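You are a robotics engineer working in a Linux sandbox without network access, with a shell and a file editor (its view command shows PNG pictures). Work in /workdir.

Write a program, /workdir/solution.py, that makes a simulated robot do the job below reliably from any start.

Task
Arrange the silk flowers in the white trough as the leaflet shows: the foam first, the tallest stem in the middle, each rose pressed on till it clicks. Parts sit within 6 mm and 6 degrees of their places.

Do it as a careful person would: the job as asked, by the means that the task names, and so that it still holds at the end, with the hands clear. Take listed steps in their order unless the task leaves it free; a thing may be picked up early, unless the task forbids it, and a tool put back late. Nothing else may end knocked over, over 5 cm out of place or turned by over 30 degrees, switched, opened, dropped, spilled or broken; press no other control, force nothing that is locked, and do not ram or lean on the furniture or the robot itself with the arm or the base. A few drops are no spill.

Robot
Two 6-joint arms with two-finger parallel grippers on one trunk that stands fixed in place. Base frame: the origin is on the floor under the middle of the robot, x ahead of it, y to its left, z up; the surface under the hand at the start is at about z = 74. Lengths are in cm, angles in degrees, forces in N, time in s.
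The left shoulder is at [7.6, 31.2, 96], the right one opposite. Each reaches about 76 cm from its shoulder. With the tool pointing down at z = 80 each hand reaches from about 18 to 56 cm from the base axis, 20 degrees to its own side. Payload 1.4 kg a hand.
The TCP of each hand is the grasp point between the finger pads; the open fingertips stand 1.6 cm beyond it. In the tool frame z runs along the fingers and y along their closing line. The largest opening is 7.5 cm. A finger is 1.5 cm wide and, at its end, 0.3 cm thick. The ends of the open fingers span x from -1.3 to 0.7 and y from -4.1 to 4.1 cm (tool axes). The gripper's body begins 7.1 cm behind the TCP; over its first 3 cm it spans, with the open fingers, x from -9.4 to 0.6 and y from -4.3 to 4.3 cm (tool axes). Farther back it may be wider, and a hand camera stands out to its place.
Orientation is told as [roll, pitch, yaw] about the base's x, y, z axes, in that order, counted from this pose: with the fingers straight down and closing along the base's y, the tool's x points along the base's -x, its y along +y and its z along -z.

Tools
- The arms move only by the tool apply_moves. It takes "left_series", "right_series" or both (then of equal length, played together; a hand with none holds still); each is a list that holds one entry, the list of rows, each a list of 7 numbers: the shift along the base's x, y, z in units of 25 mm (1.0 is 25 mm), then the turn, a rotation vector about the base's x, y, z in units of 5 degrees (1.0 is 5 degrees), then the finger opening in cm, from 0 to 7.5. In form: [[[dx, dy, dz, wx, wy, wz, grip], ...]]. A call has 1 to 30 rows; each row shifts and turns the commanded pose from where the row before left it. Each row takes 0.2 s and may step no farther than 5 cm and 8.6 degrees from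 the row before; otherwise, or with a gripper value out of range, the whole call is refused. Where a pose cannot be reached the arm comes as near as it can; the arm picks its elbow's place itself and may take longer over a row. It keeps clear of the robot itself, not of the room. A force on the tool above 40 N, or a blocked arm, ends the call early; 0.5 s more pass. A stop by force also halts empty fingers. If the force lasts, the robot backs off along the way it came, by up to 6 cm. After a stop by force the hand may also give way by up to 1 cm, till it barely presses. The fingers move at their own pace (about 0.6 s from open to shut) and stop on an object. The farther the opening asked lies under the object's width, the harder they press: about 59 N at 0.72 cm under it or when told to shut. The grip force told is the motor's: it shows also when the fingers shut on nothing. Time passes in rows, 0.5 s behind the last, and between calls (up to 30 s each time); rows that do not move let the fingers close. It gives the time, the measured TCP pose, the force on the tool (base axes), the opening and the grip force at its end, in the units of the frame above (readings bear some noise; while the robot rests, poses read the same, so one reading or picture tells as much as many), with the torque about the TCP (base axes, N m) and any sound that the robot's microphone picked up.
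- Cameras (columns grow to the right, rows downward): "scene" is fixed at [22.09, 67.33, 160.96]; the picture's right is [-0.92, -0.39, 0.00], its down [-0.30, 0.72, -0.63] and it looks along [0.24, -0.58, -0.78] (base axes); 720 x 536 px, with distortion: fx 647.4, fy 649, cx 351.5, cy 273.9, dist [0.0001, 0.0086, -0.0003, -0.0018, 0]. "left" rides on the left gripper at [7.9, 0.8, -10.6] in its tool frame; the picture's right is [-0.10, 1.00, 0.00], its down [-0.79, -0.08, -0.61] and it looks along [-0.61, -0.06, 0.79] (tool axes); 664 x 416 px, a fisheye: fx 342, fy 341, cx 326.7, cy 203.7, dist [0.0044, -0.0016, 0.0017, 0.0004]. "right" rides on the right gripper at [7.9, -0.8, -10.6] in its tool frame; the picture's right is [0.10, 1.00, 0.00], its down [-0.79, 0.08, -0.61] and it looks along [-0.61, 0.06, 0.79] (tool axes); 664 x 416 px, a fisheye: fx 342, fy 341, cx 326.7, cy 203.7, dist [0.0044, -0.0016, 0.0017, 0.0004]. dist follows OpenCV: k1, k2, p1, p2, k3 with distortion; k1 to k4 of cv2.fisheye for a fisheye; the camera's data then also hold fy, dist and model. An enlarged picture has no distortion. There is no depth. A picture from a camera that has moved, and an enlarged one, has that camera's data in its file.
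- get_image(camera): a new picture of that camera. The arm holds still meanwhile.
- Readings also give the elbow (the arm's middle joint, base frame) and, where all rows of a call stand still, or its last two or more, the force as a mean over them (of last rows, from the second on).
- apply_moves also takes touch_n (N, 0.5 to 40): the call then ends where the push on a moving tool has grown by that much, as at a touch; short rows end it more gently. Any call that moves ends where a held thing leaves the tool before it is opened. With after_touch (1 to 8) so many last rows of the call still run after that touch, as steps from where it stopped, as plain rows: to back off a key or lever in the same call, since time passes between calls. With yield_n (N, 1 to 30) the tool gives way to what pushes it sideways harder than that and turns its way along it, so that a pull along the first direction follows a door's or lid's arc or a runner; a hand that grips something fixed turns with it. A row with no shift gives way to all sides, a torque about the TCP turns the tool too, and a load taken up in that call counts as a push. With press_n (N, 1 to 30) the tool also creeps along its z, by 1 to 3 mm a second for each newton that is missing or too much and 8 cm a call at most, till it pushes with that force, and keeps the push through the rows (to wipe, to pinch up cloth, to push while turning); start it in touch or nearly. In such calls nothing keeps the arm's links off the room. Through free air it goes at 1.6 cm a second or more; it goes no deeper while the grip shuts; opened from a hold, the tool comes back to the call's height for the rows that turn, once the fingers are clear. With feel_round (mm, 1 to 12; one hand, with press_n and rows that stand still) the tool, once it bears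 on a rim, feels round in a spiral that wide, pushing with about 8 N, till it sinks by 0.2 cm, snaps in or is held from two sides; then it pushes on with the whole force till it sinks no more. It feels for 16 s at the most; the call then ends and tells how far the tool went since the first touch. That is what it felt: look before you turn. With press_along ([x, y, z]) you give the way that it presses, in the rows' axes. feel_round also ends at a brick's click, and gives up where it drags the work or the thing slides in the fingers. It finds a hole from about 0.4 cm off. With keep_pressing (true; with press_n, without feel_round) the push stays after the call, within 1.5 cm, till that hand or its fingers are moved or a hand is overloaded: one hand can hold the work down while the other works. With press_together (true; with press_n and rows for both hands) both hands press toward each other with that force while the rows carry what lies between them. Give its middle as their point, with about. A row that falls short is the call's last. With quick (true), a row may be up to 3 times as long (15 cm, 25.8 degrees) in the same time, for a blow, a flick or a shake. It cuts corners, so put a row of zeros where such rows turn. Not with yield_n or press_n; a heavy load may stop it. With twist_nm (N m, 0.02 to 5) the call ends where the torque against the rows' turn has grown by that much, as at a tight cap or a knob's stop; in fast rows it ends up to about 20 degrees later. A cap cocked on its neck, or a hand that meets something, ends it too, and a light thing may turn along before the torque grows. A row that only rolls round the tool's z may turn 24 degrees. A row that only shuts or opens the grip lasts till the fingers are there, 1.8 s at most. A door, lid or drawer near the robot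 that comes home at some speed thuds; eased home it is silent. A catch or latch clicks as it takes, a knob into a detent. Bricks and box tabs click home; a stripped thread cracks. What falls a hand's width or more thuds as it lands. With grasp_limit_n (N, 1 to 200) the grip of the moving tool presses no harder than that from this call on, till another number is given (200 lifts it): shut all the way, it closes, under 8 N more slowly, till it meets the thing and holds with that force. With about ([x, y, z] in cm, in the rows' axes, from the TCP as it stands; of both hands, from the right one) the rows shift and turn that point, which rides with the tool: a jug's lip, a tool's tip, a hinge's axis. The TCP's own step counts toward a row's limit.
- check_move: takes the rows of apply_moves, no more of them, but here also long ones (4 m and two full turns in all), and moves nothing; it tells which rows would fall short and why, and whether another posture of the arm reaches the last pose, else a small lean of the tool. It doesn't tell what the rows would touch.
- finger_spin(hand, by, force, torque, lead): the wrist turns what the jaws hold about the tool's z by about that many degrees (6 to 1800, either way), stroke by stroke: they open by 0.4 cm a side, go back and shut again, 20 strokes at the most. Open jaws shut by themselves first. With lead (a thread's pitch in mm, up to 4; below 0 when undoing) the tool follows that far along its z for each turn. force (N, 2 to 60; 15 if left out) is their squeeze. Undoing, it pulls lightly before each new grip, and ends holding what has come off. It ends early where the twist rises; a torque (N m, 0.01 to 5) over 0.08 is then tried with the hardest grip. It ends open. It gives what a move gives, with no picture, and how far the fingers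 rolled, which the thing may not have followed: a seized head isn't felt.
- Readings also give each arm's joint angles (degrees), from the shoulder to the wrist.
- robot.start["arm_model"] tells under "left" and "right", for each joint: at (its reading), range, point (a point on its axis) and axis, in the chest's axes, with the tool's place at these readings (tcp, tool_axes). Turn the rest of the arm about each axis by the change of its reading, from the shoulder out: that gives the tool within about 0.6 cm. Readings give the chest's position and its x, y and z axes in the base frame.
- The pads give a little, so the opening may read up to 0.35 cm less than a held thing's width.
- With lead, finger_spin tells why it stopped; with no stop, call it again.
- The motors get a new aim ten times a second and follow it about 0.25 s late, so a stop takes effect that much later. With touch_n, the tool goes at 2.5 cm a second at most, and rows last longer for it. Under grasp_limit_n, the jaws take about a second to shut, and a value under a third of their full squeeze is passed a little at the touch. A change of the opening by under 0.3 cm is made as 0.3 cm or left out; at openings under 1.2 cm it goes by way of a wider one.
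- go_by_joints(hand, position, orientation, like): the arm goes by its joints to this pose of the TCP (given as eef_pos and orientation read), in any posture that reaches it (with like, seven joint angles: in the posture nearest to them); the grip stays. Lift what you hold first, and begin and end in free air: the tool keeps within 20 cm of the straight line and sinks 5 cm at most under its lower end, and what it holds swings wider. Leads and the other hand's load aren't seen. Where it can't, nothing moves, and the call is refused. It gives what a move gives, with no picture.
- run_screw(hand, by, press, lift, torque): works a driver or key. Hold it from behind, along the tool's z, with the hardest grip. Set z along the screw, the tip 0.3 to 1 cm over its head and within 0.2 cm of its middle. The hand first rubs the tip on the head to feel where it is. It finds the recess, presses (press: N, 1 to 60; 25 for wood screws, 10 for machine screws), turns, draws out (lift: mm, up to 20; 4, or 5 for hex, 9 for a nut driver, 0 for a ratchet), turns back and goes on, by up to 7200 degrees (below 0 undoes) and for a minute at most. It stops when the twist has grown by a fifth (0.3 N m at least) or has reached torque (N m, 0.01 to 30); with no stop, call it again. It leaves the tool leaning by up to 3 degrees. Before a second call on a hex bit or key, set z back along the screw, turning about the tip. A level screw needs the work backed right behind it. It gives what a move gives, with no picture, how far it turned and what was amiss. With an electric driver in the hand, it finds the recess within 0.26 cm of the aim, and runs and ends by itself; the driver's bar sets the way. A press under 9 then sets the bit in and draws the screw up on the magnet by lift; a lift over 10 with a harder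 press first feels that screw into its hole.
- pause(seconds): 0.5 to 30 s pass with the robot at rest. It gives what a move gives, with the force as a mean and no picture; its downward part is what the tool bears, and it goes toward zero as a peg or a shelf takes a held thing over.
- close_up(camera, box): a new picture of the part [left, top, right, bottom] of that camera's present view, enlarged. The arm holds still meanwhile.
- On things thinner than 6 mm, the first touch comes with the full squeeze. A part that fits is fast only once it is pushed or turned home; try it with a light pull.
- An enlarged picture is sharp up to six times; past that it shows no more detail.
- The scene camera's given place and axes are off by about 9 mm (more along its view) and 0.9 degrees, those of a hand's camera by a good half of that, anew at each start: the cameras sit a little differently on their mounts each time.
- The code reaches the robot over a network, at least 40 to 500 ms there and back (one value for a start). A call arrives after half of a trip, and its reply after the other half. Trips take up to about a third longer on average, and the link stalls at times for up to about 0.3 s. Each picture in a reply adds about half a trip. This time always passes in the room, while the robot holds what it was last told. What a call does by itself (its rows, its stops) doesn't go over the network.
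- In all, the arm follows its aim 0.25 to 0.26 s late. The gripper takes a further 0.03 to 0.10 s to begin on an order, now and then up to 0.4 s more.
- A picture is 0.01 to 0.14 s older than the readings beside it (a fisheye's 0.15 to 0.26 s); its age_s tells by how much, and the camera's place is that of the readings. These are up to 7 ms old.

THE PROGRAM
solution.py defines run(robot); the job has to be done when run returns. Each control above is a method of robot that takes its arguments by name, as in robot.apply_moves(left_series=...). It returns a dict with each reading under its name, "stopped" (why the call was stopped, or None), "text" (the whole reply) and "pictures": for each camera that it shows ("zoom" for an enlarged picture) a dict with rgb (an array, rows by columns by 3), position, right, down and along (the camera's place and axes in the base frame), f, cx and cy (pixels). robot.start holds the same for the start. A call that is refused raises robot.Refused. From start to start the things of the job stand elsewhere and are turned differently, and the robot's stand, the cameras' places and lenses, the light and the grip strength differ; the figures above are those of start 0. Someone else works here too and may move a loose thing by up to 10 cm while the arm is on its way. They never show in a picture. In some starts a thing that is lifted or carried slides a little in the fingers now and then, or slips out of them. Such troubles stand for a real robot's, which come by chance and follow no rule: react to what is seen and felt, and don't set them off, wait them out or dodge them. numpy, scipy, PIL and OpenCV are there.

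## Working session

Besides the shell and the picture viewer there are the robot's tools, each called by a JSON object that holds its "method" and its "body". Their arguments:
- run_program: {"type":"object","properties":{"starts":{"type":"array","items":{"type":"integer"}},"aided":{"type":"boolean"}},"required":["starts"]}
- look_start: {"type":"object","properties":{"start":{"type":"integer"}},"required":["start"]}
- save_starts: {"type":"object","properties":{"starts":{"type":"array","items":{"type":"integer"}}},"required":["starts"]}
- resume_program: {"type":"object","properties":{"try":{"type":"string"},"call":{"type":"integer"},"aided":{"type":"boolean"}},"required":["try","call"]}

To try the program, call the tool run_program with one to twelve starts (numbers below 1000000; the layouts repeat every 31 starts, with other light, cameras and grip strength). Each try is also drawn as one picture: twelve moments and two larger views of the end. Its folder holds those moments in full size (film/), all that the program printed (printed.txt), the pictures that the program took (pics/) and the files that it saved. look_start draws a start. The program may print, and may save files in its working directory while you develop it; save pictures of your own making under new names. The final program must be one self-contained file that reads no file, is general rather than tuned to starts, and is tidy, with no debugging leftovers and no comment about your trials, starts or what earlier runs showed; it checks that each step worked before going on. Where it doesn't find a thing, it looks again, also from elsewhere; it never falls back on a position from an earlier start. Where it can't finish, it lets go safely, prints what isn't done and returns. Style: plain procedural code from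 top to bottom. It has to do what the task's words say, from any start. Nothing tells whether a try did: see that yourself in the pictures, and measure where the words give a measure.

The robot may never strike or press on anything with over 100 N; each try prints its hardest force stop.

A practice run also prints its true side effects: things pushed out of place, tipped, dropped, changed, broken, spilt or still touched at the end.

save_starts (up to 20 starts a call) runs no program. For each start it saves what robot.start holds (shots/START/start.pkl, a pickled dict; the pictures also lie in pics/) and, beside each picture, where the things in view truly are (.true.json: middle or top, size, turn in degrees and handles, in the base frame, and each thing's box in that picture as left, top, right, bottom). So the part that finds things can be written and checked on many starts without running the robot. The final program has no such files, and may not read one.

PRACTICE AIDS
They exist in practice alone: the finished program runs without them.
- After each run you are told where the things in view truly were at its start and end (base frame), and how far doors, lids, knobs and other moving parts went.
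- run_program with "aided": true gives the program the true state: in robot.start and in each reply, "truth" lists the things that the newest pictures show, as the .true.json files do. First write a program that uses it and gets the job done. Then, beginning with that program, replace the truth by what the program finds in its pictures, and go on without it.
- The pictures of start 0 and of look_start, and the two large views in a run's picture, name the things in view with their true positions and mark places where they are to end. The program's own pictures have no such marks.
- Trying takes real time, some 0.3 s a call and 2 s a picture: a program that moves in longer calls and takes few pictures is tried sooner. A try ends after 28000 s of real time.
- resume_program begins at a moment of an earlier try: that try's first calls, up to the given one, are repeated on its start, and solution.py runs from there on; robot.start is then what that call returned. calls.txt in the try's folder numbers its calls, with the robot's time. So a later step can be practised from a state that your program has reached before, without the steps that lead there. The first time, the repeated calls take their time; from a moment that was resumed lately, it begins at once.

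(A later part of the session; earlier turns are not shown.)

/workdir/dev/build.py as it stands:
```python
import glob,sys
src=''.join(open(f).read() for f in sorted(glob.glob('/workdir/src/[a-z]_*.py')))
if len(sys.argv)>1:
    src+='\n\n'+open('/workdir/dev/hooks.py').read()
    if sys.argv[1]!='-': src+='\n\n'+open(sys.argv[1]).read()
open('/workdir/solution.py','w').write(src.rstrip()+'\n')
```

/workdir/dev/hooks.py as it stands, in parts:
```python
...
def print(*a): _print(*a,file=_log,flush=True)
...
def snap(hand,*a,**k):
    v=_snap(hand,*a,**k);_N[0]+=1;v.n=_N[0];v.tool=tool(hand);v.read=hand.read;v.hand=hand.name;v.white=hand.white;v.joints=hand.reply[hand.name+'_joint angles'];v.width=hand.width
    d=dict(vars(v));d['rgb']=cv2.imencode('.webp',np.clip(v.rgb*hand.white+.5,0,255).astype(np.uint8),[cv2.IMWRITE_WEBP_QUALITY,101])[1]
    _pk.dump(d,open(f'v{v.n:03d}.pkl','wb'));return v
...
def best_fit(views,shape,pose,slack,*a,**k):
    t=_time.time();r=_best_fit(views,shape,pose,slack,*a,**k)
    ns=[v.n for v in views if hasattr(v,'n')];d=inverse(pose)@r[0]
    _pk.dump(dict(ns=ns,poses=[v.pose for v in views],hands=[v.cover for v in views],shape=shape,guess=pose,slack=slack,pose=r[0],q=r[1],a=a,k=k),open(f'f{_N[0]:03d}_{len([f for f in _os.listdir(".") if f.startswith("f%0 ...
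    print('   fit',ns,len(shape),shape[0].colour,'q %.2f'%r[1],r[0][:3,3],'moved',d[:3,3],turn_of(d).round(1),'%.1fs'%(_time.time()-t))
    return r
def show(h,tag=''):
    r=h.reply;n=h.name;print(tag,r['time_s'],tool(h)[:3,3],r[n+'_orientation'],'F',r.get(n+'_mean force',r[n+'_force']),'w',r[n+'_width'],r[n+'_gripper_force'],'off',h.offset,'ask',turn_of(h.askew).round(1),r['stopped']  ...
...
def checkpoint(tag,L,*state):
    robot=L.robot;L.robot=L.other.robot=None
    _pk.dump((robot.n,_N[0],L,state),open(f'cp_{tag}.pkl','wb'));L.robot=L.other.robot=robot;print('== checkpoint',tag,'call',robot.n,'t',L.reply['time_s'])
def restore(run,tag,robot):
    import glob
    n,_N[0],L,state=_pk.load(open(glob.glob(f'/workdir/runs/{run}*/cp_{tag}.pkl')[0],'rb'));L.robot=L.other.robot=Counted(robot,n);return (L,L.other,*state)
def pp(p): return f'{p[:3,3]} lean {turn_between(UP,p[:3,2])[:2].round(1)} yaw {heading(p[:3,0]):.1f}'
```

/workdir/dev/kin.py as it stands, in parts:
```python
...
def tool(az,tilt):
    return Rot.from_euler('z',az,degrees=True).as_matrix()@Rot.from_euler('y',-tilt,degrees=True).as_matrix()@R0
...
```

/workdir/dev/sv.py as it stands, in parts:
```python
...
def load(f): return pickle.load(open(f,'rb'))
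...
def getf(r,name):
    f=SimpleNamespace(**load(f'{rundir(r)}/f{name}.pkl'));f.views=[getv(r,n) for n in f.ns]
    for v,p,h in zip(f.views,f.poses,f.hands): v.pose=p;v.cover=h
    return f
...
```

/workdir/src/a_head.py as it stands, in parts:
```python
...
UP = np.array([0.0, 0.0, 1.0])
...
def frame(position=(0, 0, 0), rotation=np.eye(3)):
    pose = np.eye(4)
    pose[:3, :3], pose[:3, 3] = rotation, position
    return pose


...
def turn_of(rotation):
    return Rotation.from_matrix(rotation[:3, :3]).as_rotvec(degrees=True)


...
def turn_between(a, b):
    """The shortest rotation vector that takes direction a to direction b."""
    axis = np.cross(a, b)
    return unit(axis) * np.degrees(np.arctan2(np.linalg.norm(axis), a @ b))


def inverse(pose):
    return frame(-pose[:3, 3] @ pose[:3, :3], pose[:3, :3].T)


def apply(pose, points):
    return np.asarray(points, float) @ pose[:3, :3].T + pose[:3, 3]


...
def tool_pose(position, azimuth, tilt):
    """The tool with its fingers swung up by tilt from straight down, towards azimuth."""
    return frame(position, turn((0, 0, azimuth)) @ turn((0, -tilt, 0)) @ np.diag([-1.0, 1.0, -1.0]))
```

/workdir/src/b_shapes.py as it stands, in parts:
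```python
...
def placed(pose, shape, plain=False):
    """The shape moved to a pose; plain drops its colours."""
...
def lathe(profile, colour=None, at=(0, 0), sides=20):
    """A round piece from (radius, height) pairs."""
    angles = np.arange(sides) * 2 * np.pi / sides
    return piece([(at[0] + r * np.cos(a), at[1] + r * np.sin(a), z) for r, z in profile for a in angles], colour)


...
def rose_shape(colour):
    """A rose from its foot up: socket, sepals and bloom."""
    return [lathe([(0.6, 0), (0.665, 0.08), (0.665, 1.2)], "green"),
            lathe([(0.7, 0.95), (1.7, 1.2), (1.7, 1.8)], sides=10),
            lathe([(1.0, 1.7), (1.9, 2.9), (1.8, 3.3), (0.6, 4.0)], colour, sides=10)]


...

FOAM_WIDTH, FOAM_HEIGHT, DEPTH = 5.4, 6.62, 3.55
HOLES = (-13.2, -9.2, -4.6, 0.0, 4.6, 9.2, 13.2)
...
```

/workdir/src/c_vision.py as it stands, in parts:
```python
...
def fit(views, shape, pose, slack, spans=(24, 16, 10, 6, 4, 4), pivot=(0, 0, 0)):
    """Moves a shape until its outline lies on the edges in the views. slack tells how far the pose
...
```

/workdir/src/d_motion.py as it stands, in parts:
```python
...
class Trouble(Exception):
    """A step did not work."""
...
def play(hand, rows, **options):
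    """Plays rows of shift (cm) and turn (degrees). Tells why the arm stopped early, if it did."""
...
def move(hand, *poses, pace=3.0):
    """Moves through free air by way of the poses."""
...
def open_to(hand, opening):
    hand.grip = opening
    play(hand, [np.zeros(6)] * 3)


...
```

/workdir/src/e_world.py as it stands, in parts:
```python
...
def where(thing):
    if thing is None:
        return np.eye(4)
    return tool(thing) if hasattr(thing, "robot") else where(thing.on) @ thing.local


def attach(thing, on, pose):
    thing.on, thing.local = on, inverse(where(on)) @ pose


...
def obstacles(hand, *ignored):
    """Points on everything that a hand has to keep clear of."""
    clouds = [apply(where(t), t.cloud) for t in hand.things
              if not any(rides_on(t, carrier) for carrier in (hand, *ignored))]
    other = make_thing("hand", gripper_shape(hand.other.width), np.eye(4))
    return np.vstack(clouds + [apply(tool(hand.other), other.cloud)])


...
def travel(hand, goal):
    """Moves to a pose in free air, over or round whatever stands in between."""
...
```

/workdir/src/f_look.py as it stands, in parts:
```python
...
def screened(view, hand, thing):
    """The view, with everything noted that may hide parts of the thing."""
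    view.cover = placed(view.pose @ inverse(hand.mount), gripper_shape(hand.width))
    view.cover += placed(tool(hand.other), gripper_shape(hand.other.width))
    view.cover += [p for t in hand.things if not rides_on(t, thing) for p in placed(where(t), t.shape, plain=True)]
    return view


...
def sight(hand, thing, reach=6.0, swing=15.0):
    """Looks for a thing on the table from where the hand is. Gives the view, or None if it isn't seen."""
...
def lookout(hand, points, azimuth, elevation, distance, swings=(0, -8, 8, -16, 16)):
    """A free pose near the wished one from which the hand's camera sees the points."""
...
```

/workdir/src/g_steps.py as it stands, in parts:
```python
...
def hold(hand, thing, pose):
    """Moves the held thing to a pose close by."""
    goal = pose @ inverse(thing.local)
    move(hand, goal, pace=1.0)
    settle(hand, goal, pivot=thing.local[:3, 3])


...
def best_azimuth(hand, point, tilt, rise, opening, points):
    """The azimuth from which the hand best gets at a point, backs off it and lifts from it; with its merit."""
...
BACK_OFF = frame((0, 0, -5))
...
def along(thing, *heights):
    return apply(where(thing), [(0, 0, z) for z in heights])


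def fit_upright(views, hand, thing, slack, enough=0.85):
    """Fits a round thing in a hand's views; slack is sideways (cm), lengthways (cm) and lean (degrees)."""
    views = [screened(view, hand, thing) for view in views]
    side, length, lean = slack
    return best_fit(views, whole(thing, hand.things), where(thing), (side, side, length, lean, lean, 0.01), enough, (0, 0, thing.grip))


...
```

View /workdir/runs/020_start10/film.png

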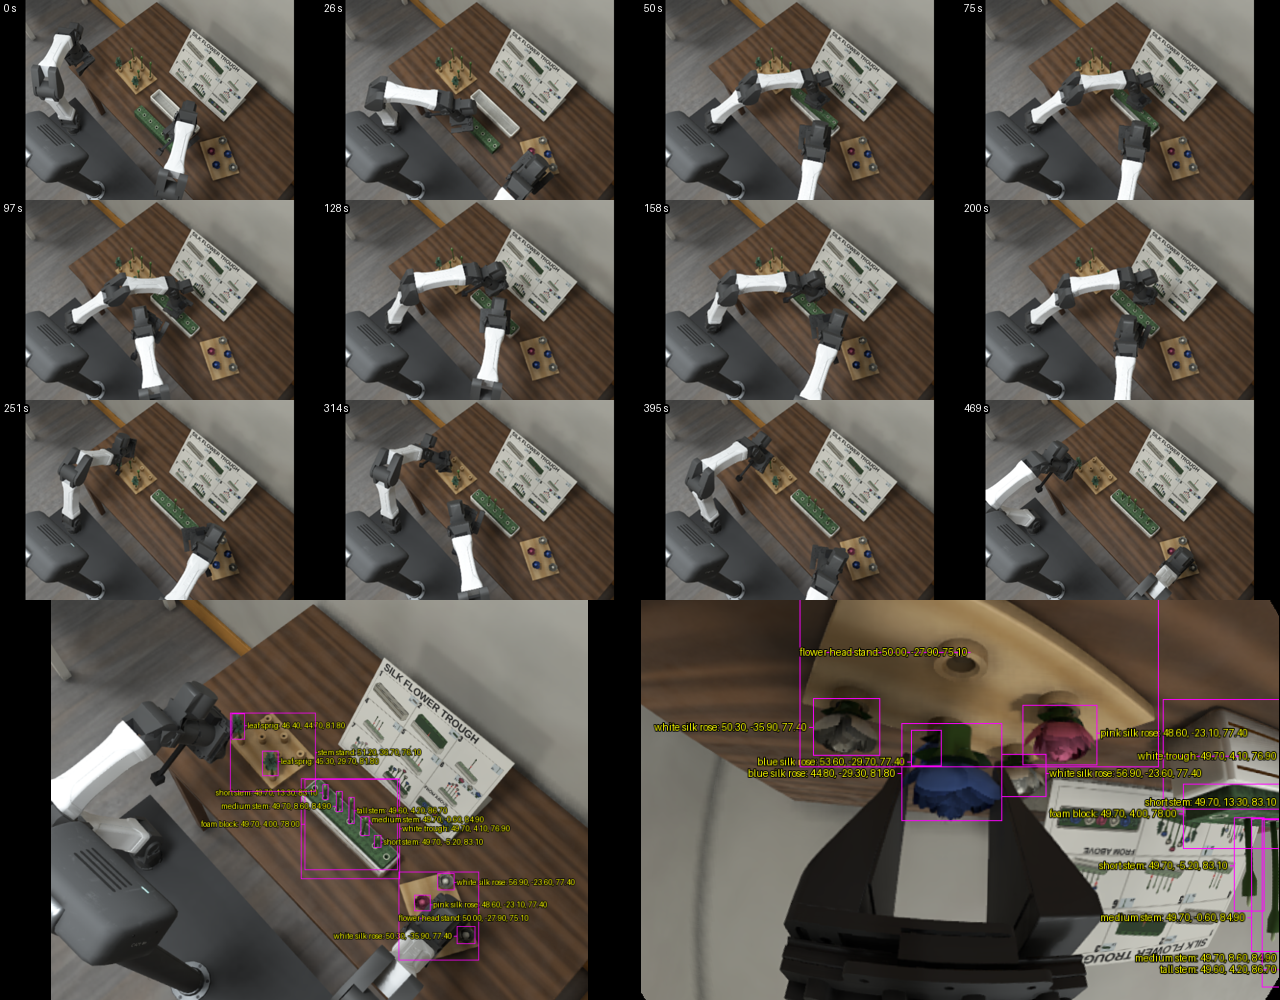

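```bash
cd /workdir; python3 - <<'E'
s=open('dev/hooks.py').read()
s=s.replace("            return r\n        return g","""            if 'short' in r['text'] or 'reach' in r['text']: print('   !! call',s.n,[l for l in r['text'].split('\\n') if 'short' in l or 'reach' in l])
            return r
        return g""")
open('dev/hooks.py','w').write(s)
E
cat >> src/g_steps.py <<'E'
def measure_rose(hand, rose, stem):
    """The held rose's pose on the stem, from the cameras of both hands."""
    points = np.r_[along(stem, stem.grip - 4, stem.grip), along(rose, 0, 3)]
    views = []
    for eye in (hand, hand.other):
        view = snap(eye, points)
        pose, quality = fit_upright([view], eye, stem, (1.0, 1.0, 1.0))
        if quality < 0.6:
            raise Trouble(f"the {stem.name} is not seen under the {rose.name}")
        view.pose = where(stem) @ inverse(pose) @ view.pose
        views.append(screened(view, eye, rose))
    pose, quality = best_fit(views, rose.shape, where(rose), (1.0, 1.0, 1.0, 2, 2, 0.01), 0.7, (0, 0, 0.6))
    return pose


E
cat > dev/x4.py <<'E'
def run(robot):
    L,R,S,tilt=restore('020','rose',robot)
    trough,foam,stem_stand,rose_stand,stems,roses=S
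    hand,eye,rose,stem=R,L,roses[1],stems[3]
    seat=where(stem)@frame((0,0,stem.grip+.6))
    m,azimuth=best_azimuth(hand,apply(seat,(0,0,rose.grip)),tilt,3.5,5.0,obstacles(hand));print(m,azimuth)
    travel(hand,tool_pose(apply(seat,(0,0,rose.grip+3.4)),azimuth,tilt))
    print(sight(hand,foam) is not None);show(R)
    points = np.r_[along(stem, stem.grip - 4, stem.grip), along(rose, 0, 3)]
    travel(eye,lookout(eye,points,azimuth-80,15,26))
    print(sight(eye,foam) is not None);show(L)
    checkpoint('over',L,S,tilt)
    for k in range(3):
        pose=measure_rose(hand,rose,stem)
        print('rose off',pp(frame(-seat[:3,3])@pose))
        attach(rose,hand,pose)
        hold(hand,rose,frame(apply(seat,(0,0,1.4)),where(rose)[:3,:3]))
    checkpoint('aligned',L,S,tilt)
    print(R.reply['text'])
E
python3 dev/build.py dev/x4.py
```

```text
(no output)
```

{"method": "resume_program", "body": {"try": "020_start10", "call": 298}}

```text
start 10: the program ran to its end; ended at 497 s after 22 calls; force stops 0; side effects: sf head0 is still touched; picture: runs/021_start10/film.png
truly, at the start (base frame, cm): white trough middle [49.7, 4.1, 76.9], turned -90.0 degrees; foam block middle [36.7, 4.1, 77.3], turned -90.0 degrees; short stem middle [51.0, 40.5, 80.7], turned -94.0 degrees; medium stem middle [56.0, 43.9, 82.5], turned -94.0 degrees; tall stem middle [55.4, 28.8, 84.3], turned -94.0 degrees; medium stem middle [55.9, 36.3, 82.5], turned -94.0 degrees; short stem middle [50.5, 33.0, 80.7], turned -94.0 degrees; leaf sprig middle [46.4, 44.7, 81.8], turned -94.0 degrees; leaf sprig middle [45.4, 29.7, 81.8], turned -94.0 degrees; blue silk rose middle [45.4, -29.3, 77.4], turned -118.0 degrees; white silk rose middle [50.4, -35.9,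 77.4], turned -118.0 degrees; pink silk rose middle [48.6, -23.1, 77.4], turned -118.0 degrees; white silk rose middle [56.9, -23.6, 77.4], turned -118.0 degrees; blue silk rose middle [53.6, -29.7, 77.4], turned -118.0 degrees; flower head stand middle [50.1, -27.9, 75.1], turned -118.0 degrees; stem stand middle [51.2, 36.7, 76.1], turned -94.0 degrees
truly, at the end (base frame, cm): white trough middle [49.7, 4.1, 76.9], turned -90.0 degrees; foam block middle [49.7, 4.0, 78.0], turned -90.0 degrees; short stem middle [49.7, 13.3, 83.1], turned -78.0 degrees; medium stem middle [49.7, 8.6, 84.9], turned -144.0 degrees; tall stem middle [49.6, 4.2, 86.7], turned -122.0 degrees; medium stem middle [49.7, -0.6, 84.9], turned -165.0 degrees; short stem middle [49.7, -5.2, 83.1], turned -43.0 degrees; leaf sprig middle [46.4, 44.7, 81.8], turned -94.0 degrees; leaf sprig middle [45.3, 29.7, 81.8], turned -94.0 degrees; blue silk rose middle [49.5, -5.0, 91.1], turned -68.0 degrees; white silk rose middle [50.3, -35.9, 77.4], turned -118.0 degrees; pink silk rose middle [48.6, -23.1, 77.4], turned -118.0 degrees; white silk rose middle [56.9, -23.6, 77.4], turned -118.0 degrees; blue silk rose middle [53.6, -29.7, 77.4], turned -118.0 degrees; flower head stand middle [50.0, -27.9, 75.1], turned -118.0 degrees; leaflet middle [76.1, 4.1, 87.3], turned -90.0 degrees
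```

```bash
cd /workdir; cat $(ls -d runs/* | tail -1)/log.txt | cut -c1-180
```

```text
1.2829456500889589 50.539491901698455
   fit [60] 28 foam q 0.93 [49.38  4.83 74.54] moved [ 0.25 -0.17 -0.13] [-0.  -0.3  0.3] 0.1s
True
 472.9 [49.68 -4.36 94.04] [-4.9, -41.7, 53.9] F [-2.1, -1.2, -0.7] w 3.66 58.3 off [-0.04  0.06 -0.48] ask [-2.6  1.   2.9]  
   fit [61] 28 foam q 0.98 [50.38  4.61 75.08] moved [0.47 0.81 0.41] [ 2.  -0.4 -0.2] 0.1s
True
 477.1 [38.64  0.97 95.49] [-0.5, -48.7, -29.0] F [-1.17, 2.23, -0.54] w 2.37 0.0 off [-0.27  0.66  0.38] ask [-0.1 -2.5 -0.7]  
== checkpoint over call 302 t 477.1
   fit [62] 3 stem q 0.91 [49.49 -4.43 78.12] moved [-0.12 -0.39  0.43] [-0. -0. -0.] 0.1s
   fit [63] 3 stem q 0.92 [49.31 -4.02 77.9 ] moved [-0.53 -0.21  0.21] [-1.4 -0.4  0. ] 0.0s
   fit [62, 63] 3 green q 0.25 [49.64 -4.69 90.82] moved [ 0.34 -0.13 -0.63] [-0.3 -0.  -0. ] 0.8s
rose off [ 0.04 -0.44  3.32] lean [ 0.7 -0. ] yaw -67.5
   fit [64] 3 stem q 0.93 [49.62 -4.42 78.16] moved [-0.03 -0.29  0.47] [ 0.1  0.  -0. ] 0.0s
   fit [65] 3 stem q 0.89 [49.48 -4.09 77.84] moved [-0.36 -0.16  0.14] [-1.4 -0.4  0. ] 0.0s
   fit [64, 65] 3 green q 0.29 [49.7  -4.18 89.44] moved [-0.13 -0.03  0.35] [ 1.3 -0.8  0. ] 0.8s
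rose off [0.1  0.07 1.94] lean [ 0.5 -1.6] yaw -67.5
   fit [66] 3 stem q 0.91 [49.68 -4.47 78.  ] moved [ 0.05 -0.29  0.3 ] [ 0.1  0.  -0. ] 0.1s
   fit [67] 3 stem q 0.90 [49.36 -4.02 77.89] moved [-0.5  -0.18  0.19] [-1.4 -0.4  0. ] 0.0s
   fit [66, 67] 3 green q 0.41 [49.56 -4.26 88.97] moved [-0.09  0.01  0.13] [-0.4 -1.   0. ] 0.8s
rose off [-0.04 -0.01  1.47] lean [-0.7 -1.6] yaw -67.5
== checkpoint aligned call 320 t 496.8
time_s: 496.8
left_eef_pos: [39.0, 0.23, 95.16]
left_orientation: [-0.5, -48.8, -29.1]
left_force: [-0.8, 0.1, -1.2]
left_wrist_torque: [0.01, 0.01, 0.01]
left_width: 2.37
left_gripper_force: 0.1
left_joint angles: [45.3, 7.9, 0.0, 113.7, 10.7, 101.7, 10.9]
left_elbow: [10.0, 26.0, 122.11]
right_eef_pos: [49.74, -4.18, 92.2]
right_orientation: [-4.5, -42.0, 53.6]
right_force: [-0.2, 0.1, 0.7]
right_wrist_torque: [-0.03, 0.01, 0.01]
right_width: 3.66
right_gripper_force: 57.3
right_joint angles: [28.1, 26.8, 0.0, 91.8, 20.7, 77.5, -19.2]
right_elbow: [18.31, -23.4, 119.61]
right joints allow a turn about the tool's z of: [140.0, -100.0]
chest position: [-0.01, 0.01, 96.0]
chest axes: [[1.0, 0.0, 0.0], [0.0, 1.0, 0.0], [0.0, 0.0, 1.0]]
```

```bash
cd /workdir; python3 dev/sv.py 021 2 1 60 61 66 67; python3 -c "
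import cv2;print(cv2.imread('/workdir/tmp/a.png').shape)"
```

```text
(1328, 1328, 3)
```

View /workdir/tmp/a.png

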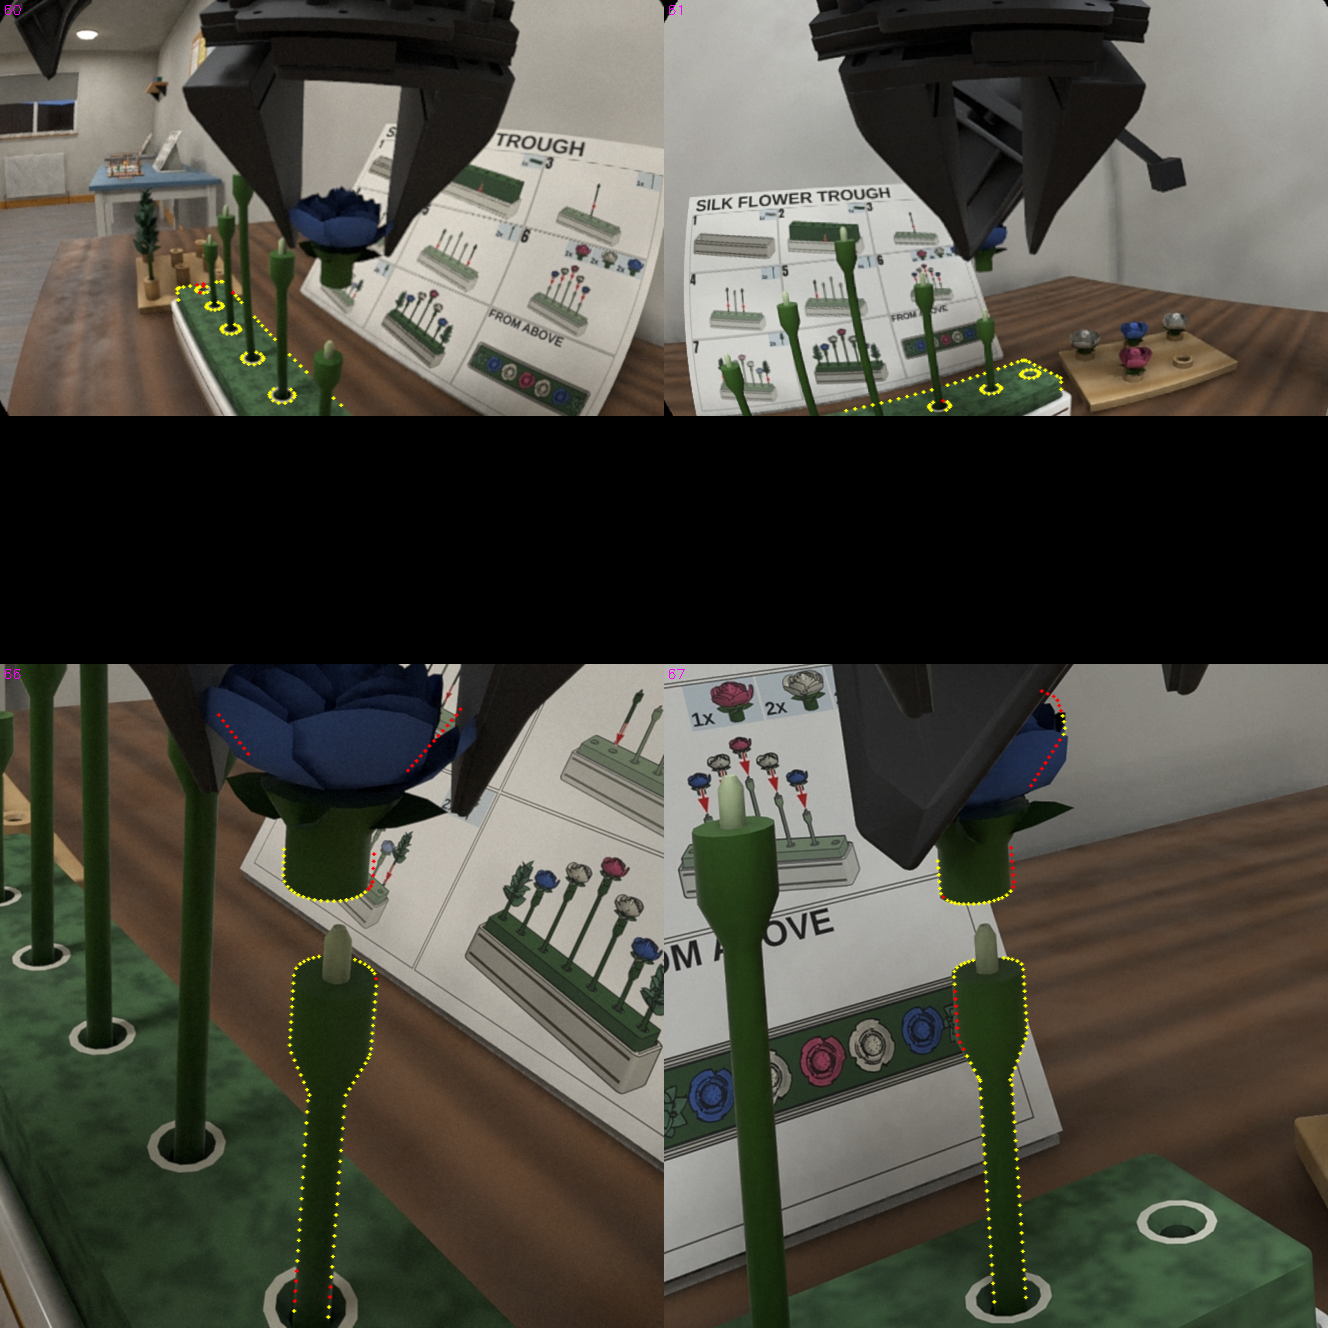

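```bash
cd /workdir; tail -2 runs/021_start10/calls.txt; python3 - <<'E'
exec(open('dev/sv.py').read().split("if __name__")[0])
for name in ('063_1','065_1','067_1'):
    f=getf('021',name)
    for r in (.6,.615,.63,.645,.665):
        sh=[lathe([(r-.05,0),(r,.05),(r,1.2)],'green')]+placed(np.eye(4),rose_shape('blue')[1:],plain=True)
        p,q=fit(f.views,sh,f.guess,(1,1,1,2,2,.01),pivot=(0,0,.6))
        print(name,r,round(q,2),p[:3,3],turn_between(UP,p[:3,2]).round(1))
E
```

```text
319 495.7 s apply_moves
320 496.8 s apply_moves
063_1 0.6 0.71 [49.58 -4.66 91.23] [ 1.4 -0.1  0. ]
063_1 0.615 1.0 [49.6  -4.65 91.23] [ 1.1 -0.2  0. ]
063_1 0.63 1.0 [49.61 -4.64 91.24] [ 1.6 -0.1  0. ]
063_1 0.645 0.79 [49.62 -4.66 91.25] [ 1.5 -0.2  0. ]
063_1 0.665 0.71 [49.63 -4.69 91.27] [ 0.9 -0.6  0. ]
065_1 0.6 0.28 [49.63 -4.15 89.41] [ 1.  0. -0.]
065_1 0.615 0.48 [49.66 -4.15 89.41] [ 0.8  0.1 -0. ]
065_1 0.63 0.52 [49.68 -4.14 89.41] [ 0.9 -0.1  0. ]
065_1 0.645 0.51 [49.69 -4.15 89.41] [ 0.5 -0.2  0. ]
065_1 0.665 0.29 [49.7  -4.18 89.44] [ 0.8 -0.6  0. ]
067_1 0.6 0.69 [49.51 -4.22 88.96] [ 1.  -1.1  0. ]
067_1 0.615 0.95 [49.53 -4.21 88.95] [ 1.  -1.1  0. ]
067_1 0.63 0.97 [49.55 -4.2  88.95] [ 1.3 -1.1  0. ]
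067_1 0.645 0.87 [49.56 -4.22 88.96] [ 0.7 -1.2  0. ]
067_1 0.665 0.73 [49.56 -4.25 88.98] [-0.2 -1.8  0. ]
```

```bash
cd /workdir; python3 - <<'E'
s=open('src/b_shapes.py').read()
s=s.replace('lathe([(0.6, 0), (0.665, 0.08), (0.665, 1.2)], "green")','lathe([(0.58, 0), (0.625, 0.05), (0.625, 1.2)], "green")')
open('src/b_shapes.py','w').write(s)
s=open('src/g_steps.py').read()
s=s.replace('''    pose, quality = best_fit(views, rose.shape, where(rose), (1.0, 1.0, 1.0, 2, 2, 0.01), 0.7, (0, 0, 0.6))
''','''    pose, quality = best_fit(views, SOCKET, where(rose), (1.0, 1.0, 1.0, 0.5, 0.5, 0.01), 0.7, (0, 0, 0.6))
''')
open('src/g_steps.py','w').write(s)
s=open('src/b_shapes.py').read()
s=s.replace('''FOAM_WIDTH, FOAM_HEIGHT''','''SOCKET = rose_shape(None)

FOAM_WIDTH, FOAM_HEIGHT''',1)
open('src/b_shapes.py','w').write(s)
E
cat > dev/x4.py <<'E'
def run(robot):
    L,R,S,tilt=restore('021','aligned',robot)
    trough,foam,stem_stand,rose_stand,stems,roses=S
    hand,eye,rose,stem=R,L,roses[1],stems[3]
    seat=where(stem)@frame((0,0,stem.grip+.6))
    def meas():
        pose=measure_rose(hand,rose,stem)
        print('rose off',pp(frame(-seat[:3,3])@pose),'believed',pp(frame(-seat[:3,3])@where(rose)));return pose
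    attach(rose,hand,meas())
    rot=where(rose)[:3,:3]
    hold(hand,rose,frame(apply(seat,(0,0,1.15)),rot));meas()
    for z in (.85,.55,.3,0):
        move(hand,frame(apply(seat,(0,0,z)),rot)@inverse(rose.local),pace=.2);show(R);meas()
    for n in (8,16,28):
        play(hand,[np.zeros(6)]*10,press_n=n,press_along=[0,0,-1]);show(R);print([l for l in R.reply['text'].split('\n') if not l.startswith(('left_','right_','chest'))], list(R.reply));meas()
E
python3 dev/build.py dev/x4.py
```

```text
(no output)
```

{"method": "resume_program", "body": {"try": "021_start10", "call": 320}}

```text
start 10: the program crashed; ended at 516 s after 21 calls; force stops 0; side effects: sf head0 is still touched; picture: runs/022_start10/film.png
truly, at the start (base frame, cm): white trough middle [49.7, 4.1, 76.9], turned -90.0 degrees; foam block middle [36.7, 4.1, 77.3], turned -90.0 degrees; short stem middle [51.0, 40.5, 80.7], turned -94.0 degrees; medium stem middle [56.0, 43.9, 82.5], turned -94.0 degrees; tall stem middle [55.4, 28.8, 84.3], turned -94.0 degrees; medium stem middle [55.9, 36.3, 82.5], turned -94.0 degrees; short stem middle [50.5, 33.0, 80.7], turned -94.0 degrees; leaf sprig middle [46.4, 44.7, 81.8], turned -94.0 degrees; leaf sprig middle [45.4, 29.7, 81.8], turned -94.0 degrees; blue silk rose middle [45.4, -29.3, 77.4], turned -118.0 degrees; white silk rose middle [50.4, -35.9, 77.4], turned -118.0 degrees; pink silk rose middle [48.6, -23.1, 77.4], turned -118.0 degrees; white silk rose middle [56.9, -23.6, 77.4], turned -118.0 degrees; blue silk rose middle [53.6, -29.7, 77.4], turned -118.0 degrees; flower head stand middle [50.1, -27.9, 75.1], turned -118.0 degrees; stem stand middle [51.2, 36.7, 76.1], turned -94.0 degrees
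truly, at the end (base frame, cm): white trough middle [49.7, 4.1, 76.9], turned -90.0 degrees; foam block middle [49.9, 4.1, 78.1], turned -90.0 degrees; short stem middle [50.2, 13.2, 83.2], turned -78.0 degrees; medium stem middle [50.3, 8.7, 85.0], turned -144.0 degrees; tall stem middle [50.4, 4.3, 86.7], turned -122.0 degrees; medium stem middle [50.3, -0.6, 85.0], turned -165.0 degrees; short stem middle [50.3, -5.0, 83.1], turned -44.0 degrees; leaf sprig middle [46.4, 44.7, 81.8], turned -94.0 degrees; leaf sprig middle [45.3, 29.7, 81.8], turned -94.0 degrees; blue silk rose middle [50.6, -4.8, 89.7], turned -68.0 degrees; white silk rose middle [50.3, -35.9, 77.4], turned -118.0 degrees; pink silk rose middle [48.6, -23.1, 77.4], turned -118.0 degrees; white silk rose middle [56.9, -23.6, 77.4], turned -118.0 degrees; blue silk rose middle [53.6, -29.7, 77.4], turned -118.0 degrees; leaflet middle [76.1, 4.1, 87.3], turned -90.0 degrees; flower head stand middle [50.0, -27.9, 75.1], turned -118.0 degrees
Traceback (most recent call last):
  File "solution.py", line 1067, in run
    play(hand,[np.zeros(6)]*10,press_n=n,press_along=[0,0,-1]);show(R);print([l for l in R.reply['text'].split('\n') if not l.startswith(('left_','right_','chest'))], list(R.reply));meas()
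                                                                                                                                                                                      ~~~~^^
  File "solution.py", line 1059, in meas
    pose=measure_rose(hand,rose,stem)
  File "solution.py", line 1006, in measure_rose
    raise Trouble(f"the {stem.name} is not seen under the {rose.name}")
<run_path>.Trouble: the short stem is not seen under the blue rose
```

```bash
cd /workdir; cat $(ls -d runs/* | tail -1)/log.txt | grep -v 'stem q 0.[89]' | cut -c1-600
```

```text
   fit [68, 69] 3 green q 0.94 [49.56 -4.23 88.87] moved [-0.09  0.02  0.02] [-0.   0.1  0. ] 0.1s
rose off [-0.14  0.18  1.38] lean [-0.2 -1.4] yaw -67.5 believed [-0.12  0.09  1.36] lean [-0.3 -1.4] yaw -67.5
   fit [70, 71] 3 green q 0.92 [49.71 -4.47 88.62] moved [-0.05 -0.02 -0.02] [-0.   0.1 -0. ] 0.1s
rose off [ 0.01 -0.06  1.13] lean [-0.1 -1.5] yaw -67.4 believed [ 0.05 -0.1   1.15] lean [-0.2 -1.5] yaw -67.4
 502.8 [49.91 -4.28 91.32] [-4.7, -42.1, 53.9] F [0.1, 1.0, 0.5] w 3.66 58.1 off [-0.04  0.06 -0.48] ask [-2.6  1.   2.9]  
   fit [72, 73] 3 green q 0.93 [49.79 -4.42 88.51] moved [-0.   -0.02  0.02] [-0.   0.1 -0. ] 0.1s
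rose off [ 0.09 -0.01  1.01] lean [-0.1 -1.5] yaw -67.4 believed [ 0.11 -0.01  0.98] lean [-0.2 -1.5] yaw -67.4
 505.6 [49.75 -4.36 90.73] [-4.5, -41.8, 53.8] F [-0.9, -0.3, -0.2] w 3.66 58.1 off [-0.04  0.06 -0.48] ask [-2.6  1.   2.9]  
   fit [74, 75] 3 green q 0.79 [49.67 -4.46 87.93] moved [-0.01  0.04  0.03] [-0.   0.1  0. ] 0.1s
rose off [-0.03 -0.05  0.43] lean [-0.2 -1.3] yaw -67.4 believed [-0.06 -0.08  0.4 ] lean [-0.3 -1.3] yaw -67.4
 508.0 [49.78 -4.31 90.68] [-4.5, -42.0, 53.4] F [-1.3, -0.1, 0.2] w 3.66 58.3 off [-0.04  0.06 -0.48] ask [-2.6  1.   2.9]  
   fit [76, 77] 3 green q 0.72 [49.71 -4.47 87.88] moved [0.04 0.04 0.04] [ 0.   0.1 -0. ] 0.1s
rose off [ 0.01 -0.06  0.38] lean [-0.2 -1.3] yaw -67.7 believed [-0.04 -0.03  0.35] lean [-0.2 -1.4] yaw -67.7
 510.6 [49.8  -4.31 90.45] [-4.6, -42.1, 53.5] F [0.6, 1.1, 1.5] w 3.66 57.9 off [-0.04  0.06 -0.48] ask [-2.6  1.   2.9]  
   fit [78, 79] 3 green q 0.72 [49.73 -4.44 87.4 ] moved [-0.    0.01 -0.26] [-0.2 -0.1  0. ] 0.5s
rose off [ 0.03 -0.03 -0.1 ] lean [-0.3 -1.4] yaw -67.7 believed [ 0.01 -0.03  0.16] lean [-0.1 -1.5] yaw -67.7
 515.0 [50.66 -3.8  90.26] [-6.2, -45.2, 55.0] F [-0.85, -0.59, 4.92] w 3.66 57.9 off [-0.04  0.06 -0.48] ask [-2.6  1.   2.9]  
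['time_s: 515.0', "right joints allow a turn about the tool's z of: [140.0, -100.0]"] ['stopped', 'text', 'time_s', 'left_eef_pos', 'left_orientation', 'left_force', 'left_mean force', 'left_wrist_torque', 'left_width', 'left_gripper_force', 'left_joint angles', 'left_elbow', 'right_eef_pos', 'right_orientation', 'right_force', 'right_mean force', 'right_wrist_torque', 'right_width', 'right_gripper_force', 'right_joint angles', 'right_elbow', "right joints allow a turn about the tool's z of", 'chest position', 'chest axes', 'pictures']
   fit [81] 3 stem q 0.17 [50.52 -3.84 77.38] moved [ 0.23  0.73 -0.34] [-0.9 -0.1  0. ] 0.5s
```

```bash
cd /workdir; python3 dev/sv.py 022 4 0.5 74 76 78 80 75 77 79 81
```

```text
(no output)
```

View /workdir/tmp/a.png

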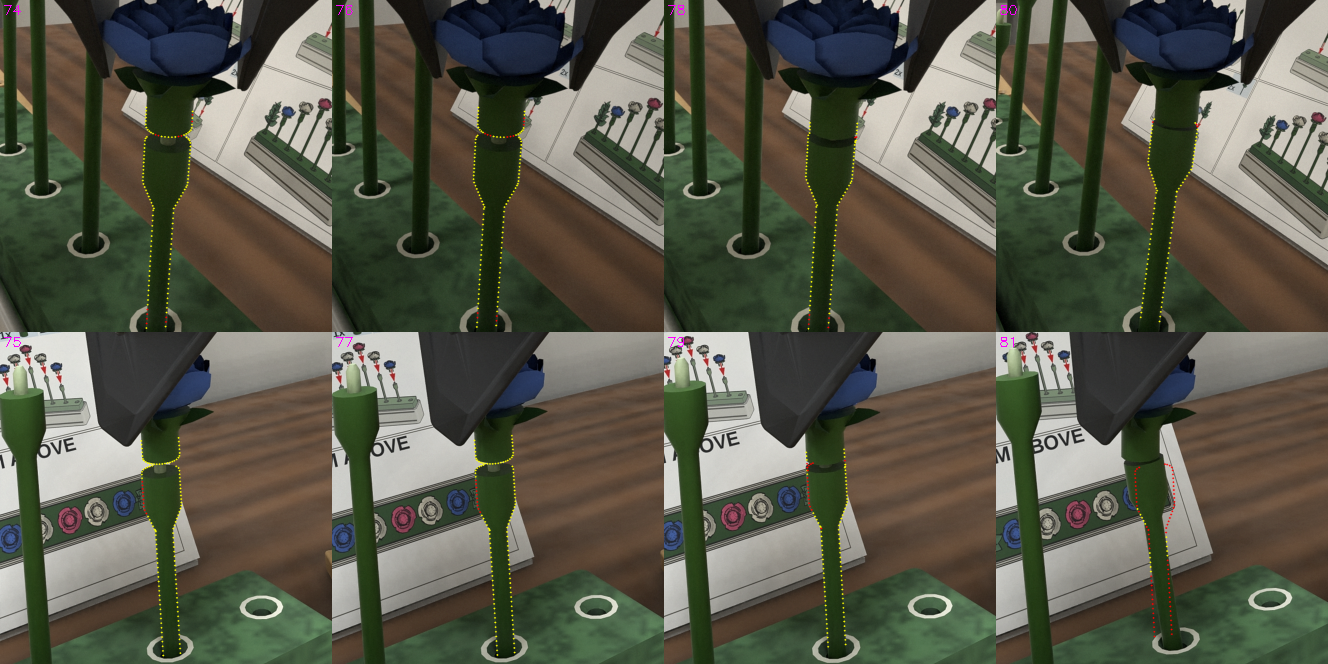

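```bash
cd /workdir; cat dev/kin.py; python3 - <<'E'
import pickle,numpy as np
s=pickle.load(open('shots/10/start.pkl','rb'));print(s['arm_model']['right'])
E
cat > dev/x4.py <<'E'
def run(robot):
    L,R,S,tilt=restore('021','aligned',robot)
    trough,foam,stem_stand,rose_stand,stems,roses=S
    hand,eye,rose,stem=R,L,roses[1],stems[3]
    seat=where(stem)@frame((0,0,stem.grip+.6))
    def meas():
        pose=measure_rose(hand,rose,stem)
        print('rose off',pp(frame(-seat[:3,3])@pose),'believed',pp(frame(-seat[:3,3])@where(rose)));return pose
    attach(rose,hand,meas())
    rot=where(rose)[:3,:3]
    hold(hand,rose,frame(apply(seat,(0,0,1.15)),rot))
    for z in (.8,.5,.2):
        move(hand,frame(apply(seat,(0,0,z)),rot)@inverse(rose.local),pace=.2);show(R)
    checkpoint('on',L,S,tilt)
    goal=frame(apply(seat,(0,0,0)),rot)@inverse(rose.local)
    total=np.zeros(6);data=[];ff=np.zeros(6)
    for k in range(30):
        now=tool(hand)
        err=np.r_[goal[:3,3]-now[:3,3],turn_of(goal@inverse(now))];err[2]=0
        if k>2: ff=total/k
        row=err*.7+ff*(1,1,0,1,1,1)+(0,0,-.4,0,0,0);total+=row
        play(hand,[row/2,row/2]+[np.zeros(6)]*3)
        r=R.reply;print(k,'cmd',total,'dev',tool(hand)[:3,3]-goal[:3,3],turn_of(tool(hand)@inverse(goal)).round(1),'F',r['right_mean force'],r['right_wrist_torque'],r['right_joint angles'],[l for l in r['text'].split('\n') if not l.startswith(('left_','right','chest','time'))])
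        data.append((total.copy(),{k:v for k,v in r.items() if k!='pictures'}));_pk.dump(data,open('press.pkl','wb'))
        if 'click' in r['text'] or r['right_mean force'][2]>30 or np.linalg.norm(tool(hand)[:2,3]-goal[:2,3])>1: break
    snap(eye,along(stem,0,12));snap(hand,along(stem,5,12))
    play(hand,[-total/12]*12+[np.zeros(6)]*3);show(R)
    open_to(hand,5.2);move(hand,tool(hand)@BACK_OFF)
    snap(eye,along(stem,0,12));snap(hand,along(stem,5,12))
E
python3 dev/build.py dev/x4.py
```

```text
import numpy as np, pickle
from scipy.spatial.transform import Rotation as Rot
from scipy.optimize import least_squares
R0=np.diag([-1.,1,-1])
def fk(m,q,allp=False):
    R=np.eye(3);t=np.zeros(3);pts=[]
    for i in range(7):
        a=np.array(m['axis'][i]);p=np.array(m['point'][i])
        pts.append(R@p+t+[0,0,96])
        if not a.any(): continue
        Ri=Rot.from_rotvec(a/np.linalg.norm(a)*np.radians(q[i]-m['at'][i])).as_matrix()
        t=t+R@(p-Ri@p);R=R@Ri
    if allp: return np.array(pts)
    return R@np.array(m['tcp'])+t+[0,0,96],R@np.array(m['tool_axes']).T
def tool(az,tilt):
    return Rot.from_euler('z',az,degrees=True).as_matrix()@Rot.from_euler('y',-tilt,degrees=True).as_matrix()@R0
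def ik(m,p,R,q0=None):
    idx=[0,1,3,4,5,6]
    lo=np.array(m['range'])[idx,0];hi=np.array(m['range'])[idx,1]
    def full(x):
        q=np.zeros(7);q[idx]=x;return q
    def f(x):
        P,Q=fk(m,full(x));return np.r_[P-p,20*Rot.from_matrix(Q@R.T).as_rotvec()]
    s=least_squares(f,np.array(q0 if q0 is not None else [0,30,0,80,30,90,0.])[idx],bounds=(lo,hi))
    return full(s.x),np.linalg.norm(s.fun)
if __name__=='__main__':
    np.set_printoptions(precision=1,suppress=True,linewidth=200)
    M=pickle.load(open('shots/0/start.pkl','rb'))['arm_model']
    print(fk(M['left'],[0,0,0,90,0,90,0],True),fk(M['left'],[0,0,0,90,0,90,0]))
    for h,p in [('left',(49.7,4.1,100)),('left',(49.7,-8.5,93)),('left',(60,43,93)),('left',(41,40,81)),('right',(49.7,12.5,92)),('right',(49.7,4.1,100)),('right',(40,-29,77)),('right',(62,-29,77))]:
        b=(6,30 if h=='left' else -30)
        az=np.degrees(np.arctan2(p[1]-b[1],p[0]-b[0]))
        print(h,p,round(az))
        for t in (0,15,30,45,60,90):
            q,e=ik(M[h],np.array(p),tool(az,t)); print('    ',t,q if e<.05 else 'no')
{'at': [33.42, 19.8, 0.0, 81.4, 78.4, 90.16, 33.28], 'range': [[-148.0, 173.0], [-88.0, 118.0], [0.0, 0.0], [2.0, 175.0], [-88.0, 88.0], [2.0, 178.0], [-118.0, 118.0]], 'point': [[6.0, -30.0, -4.09], [7.67, -28.9, 0.0], [7.67, -28.9, 0.0], [15.13, -23.97, 24.84], [36.17, -10.09, 25.97], [39.51, -7.89, 18.59], [36.24, -10.06, 15.04]], 'axis': [[0.0, 0.0, 1.0], [-0.5507, 0.8347, 0.0], [0.0, 0.0, 0.0], [-0.5507, 0.8347, 0.0], [-0.5507, 0.8347, 0.0], [-0.8347, -0.5507, -0.0069], [0.0073, 0.0015, -1.0]], 'slides': [False, False, False, False, False, False, False], 'tcp': [31.93, -10.05, 1.9], 'tool_axes': [[-1.0, -0.0024, -0.0073], [-0.0024, 1.0, 0.0015], [0.0073, 0.0015, -1.0]]}
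```

{"method": "resume_program", "body": {"try": "021_start10", "call": 320}}

```text
start 10: the program ran to its end; ended at 563 s after 44 calls; force stops 0; side effects: none; picture: runs/023_start10/film.png
truly, at the start (base frame, cm): white trough middle [49.7, 4.1, 76.9], turned -90.0 degrees; foam block middle [36.7, 4.1, 77.3], turned -90.0 degrees; short stem middle [51.0, 40.5, 80.7], turned -94.0 degrees; medium stem middle [56.0, 43.9, 82.5], turned -94.0 degrees; tall stem middle [55.4, 28.8, 84.3], turned -94.0 degrees; medium stem middle [55.9, 36.3, 82.5], turned -94.0 degrees; short stem middle [50.5, 33.0, 80.7], turned -94.0 degrees; leaf sprig middle [46.4, 44.7, 81.8], turned -94.0 degrees; leaf sprig middle [45.4, 29.7, 81.8], turned -94.0 degrees; blue silk rose middle [45.4, -29.3, 77.4], turned -118.0 degrees; white silk rose middle [50.4, -35.9, 77.4], turned -118.0 degrees; pink silk rose middle [48.6, -23.1, 77.4], turned -118.0 degrees; white silk rose middle [56.9, -23.6, 77.4], turned -118.0 degrees; blue silk rose middle [53.6, -29.7, 77.4], turned -118.0 degrees; flower head stand middle [50.1, -27.9, 75.1], turned -118.0 degrees; stem stand middle [51.2, 36.7, 76.1], turned -94.0 degrees
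truly, at the end (base frame, cm): white trough middle [49.7, 4.1, 76.9], turned -90.0 degrees; foam block middle [49.6, 4.0, 78.0], turned -90.0 degrees; short stem middle [49.6, 13.2, 83.1], turned -81.0 degrees; medium stem middle [49.6, 8.7, 84.9], turned -135.0 degrees; tall stem middle [49.4, 4.3, 86.7], turned -117.0 degrees; medium stem middle [49.5, -0.6, 84.9], turned -171.0 degrees; short stem middle [49.8, -5.1, 83.1], turned -43.0 degrees; leaf sprig middle [46.4, 44.7, 81.8], turned -94.0 degrees; leaf sprig middle [45.3, 29.7, 81.8], turned -94.0 degrees; blue silk rose middle [49.9, -4.9, 89.6], turned -67.0 degrees; white silk rose middle [50.3, -35.9, 77.4], turned -118.0 degrees; pink silk rose middle [48.6, -23.1, 77.4], turned -118.0 degrees; white silk rose middle [56.9, -23.6, 77.4], turned -118.0 degrees; blue silk rose middle [53.6, -29.7, 77.4], turned -118.0 degrees; flower head stand middle [50.0, -27.9, 75.1], turned -118.0 degrees; leaflet middle [76.1, 4.1, 87.3], turned -90.0 degrees
```

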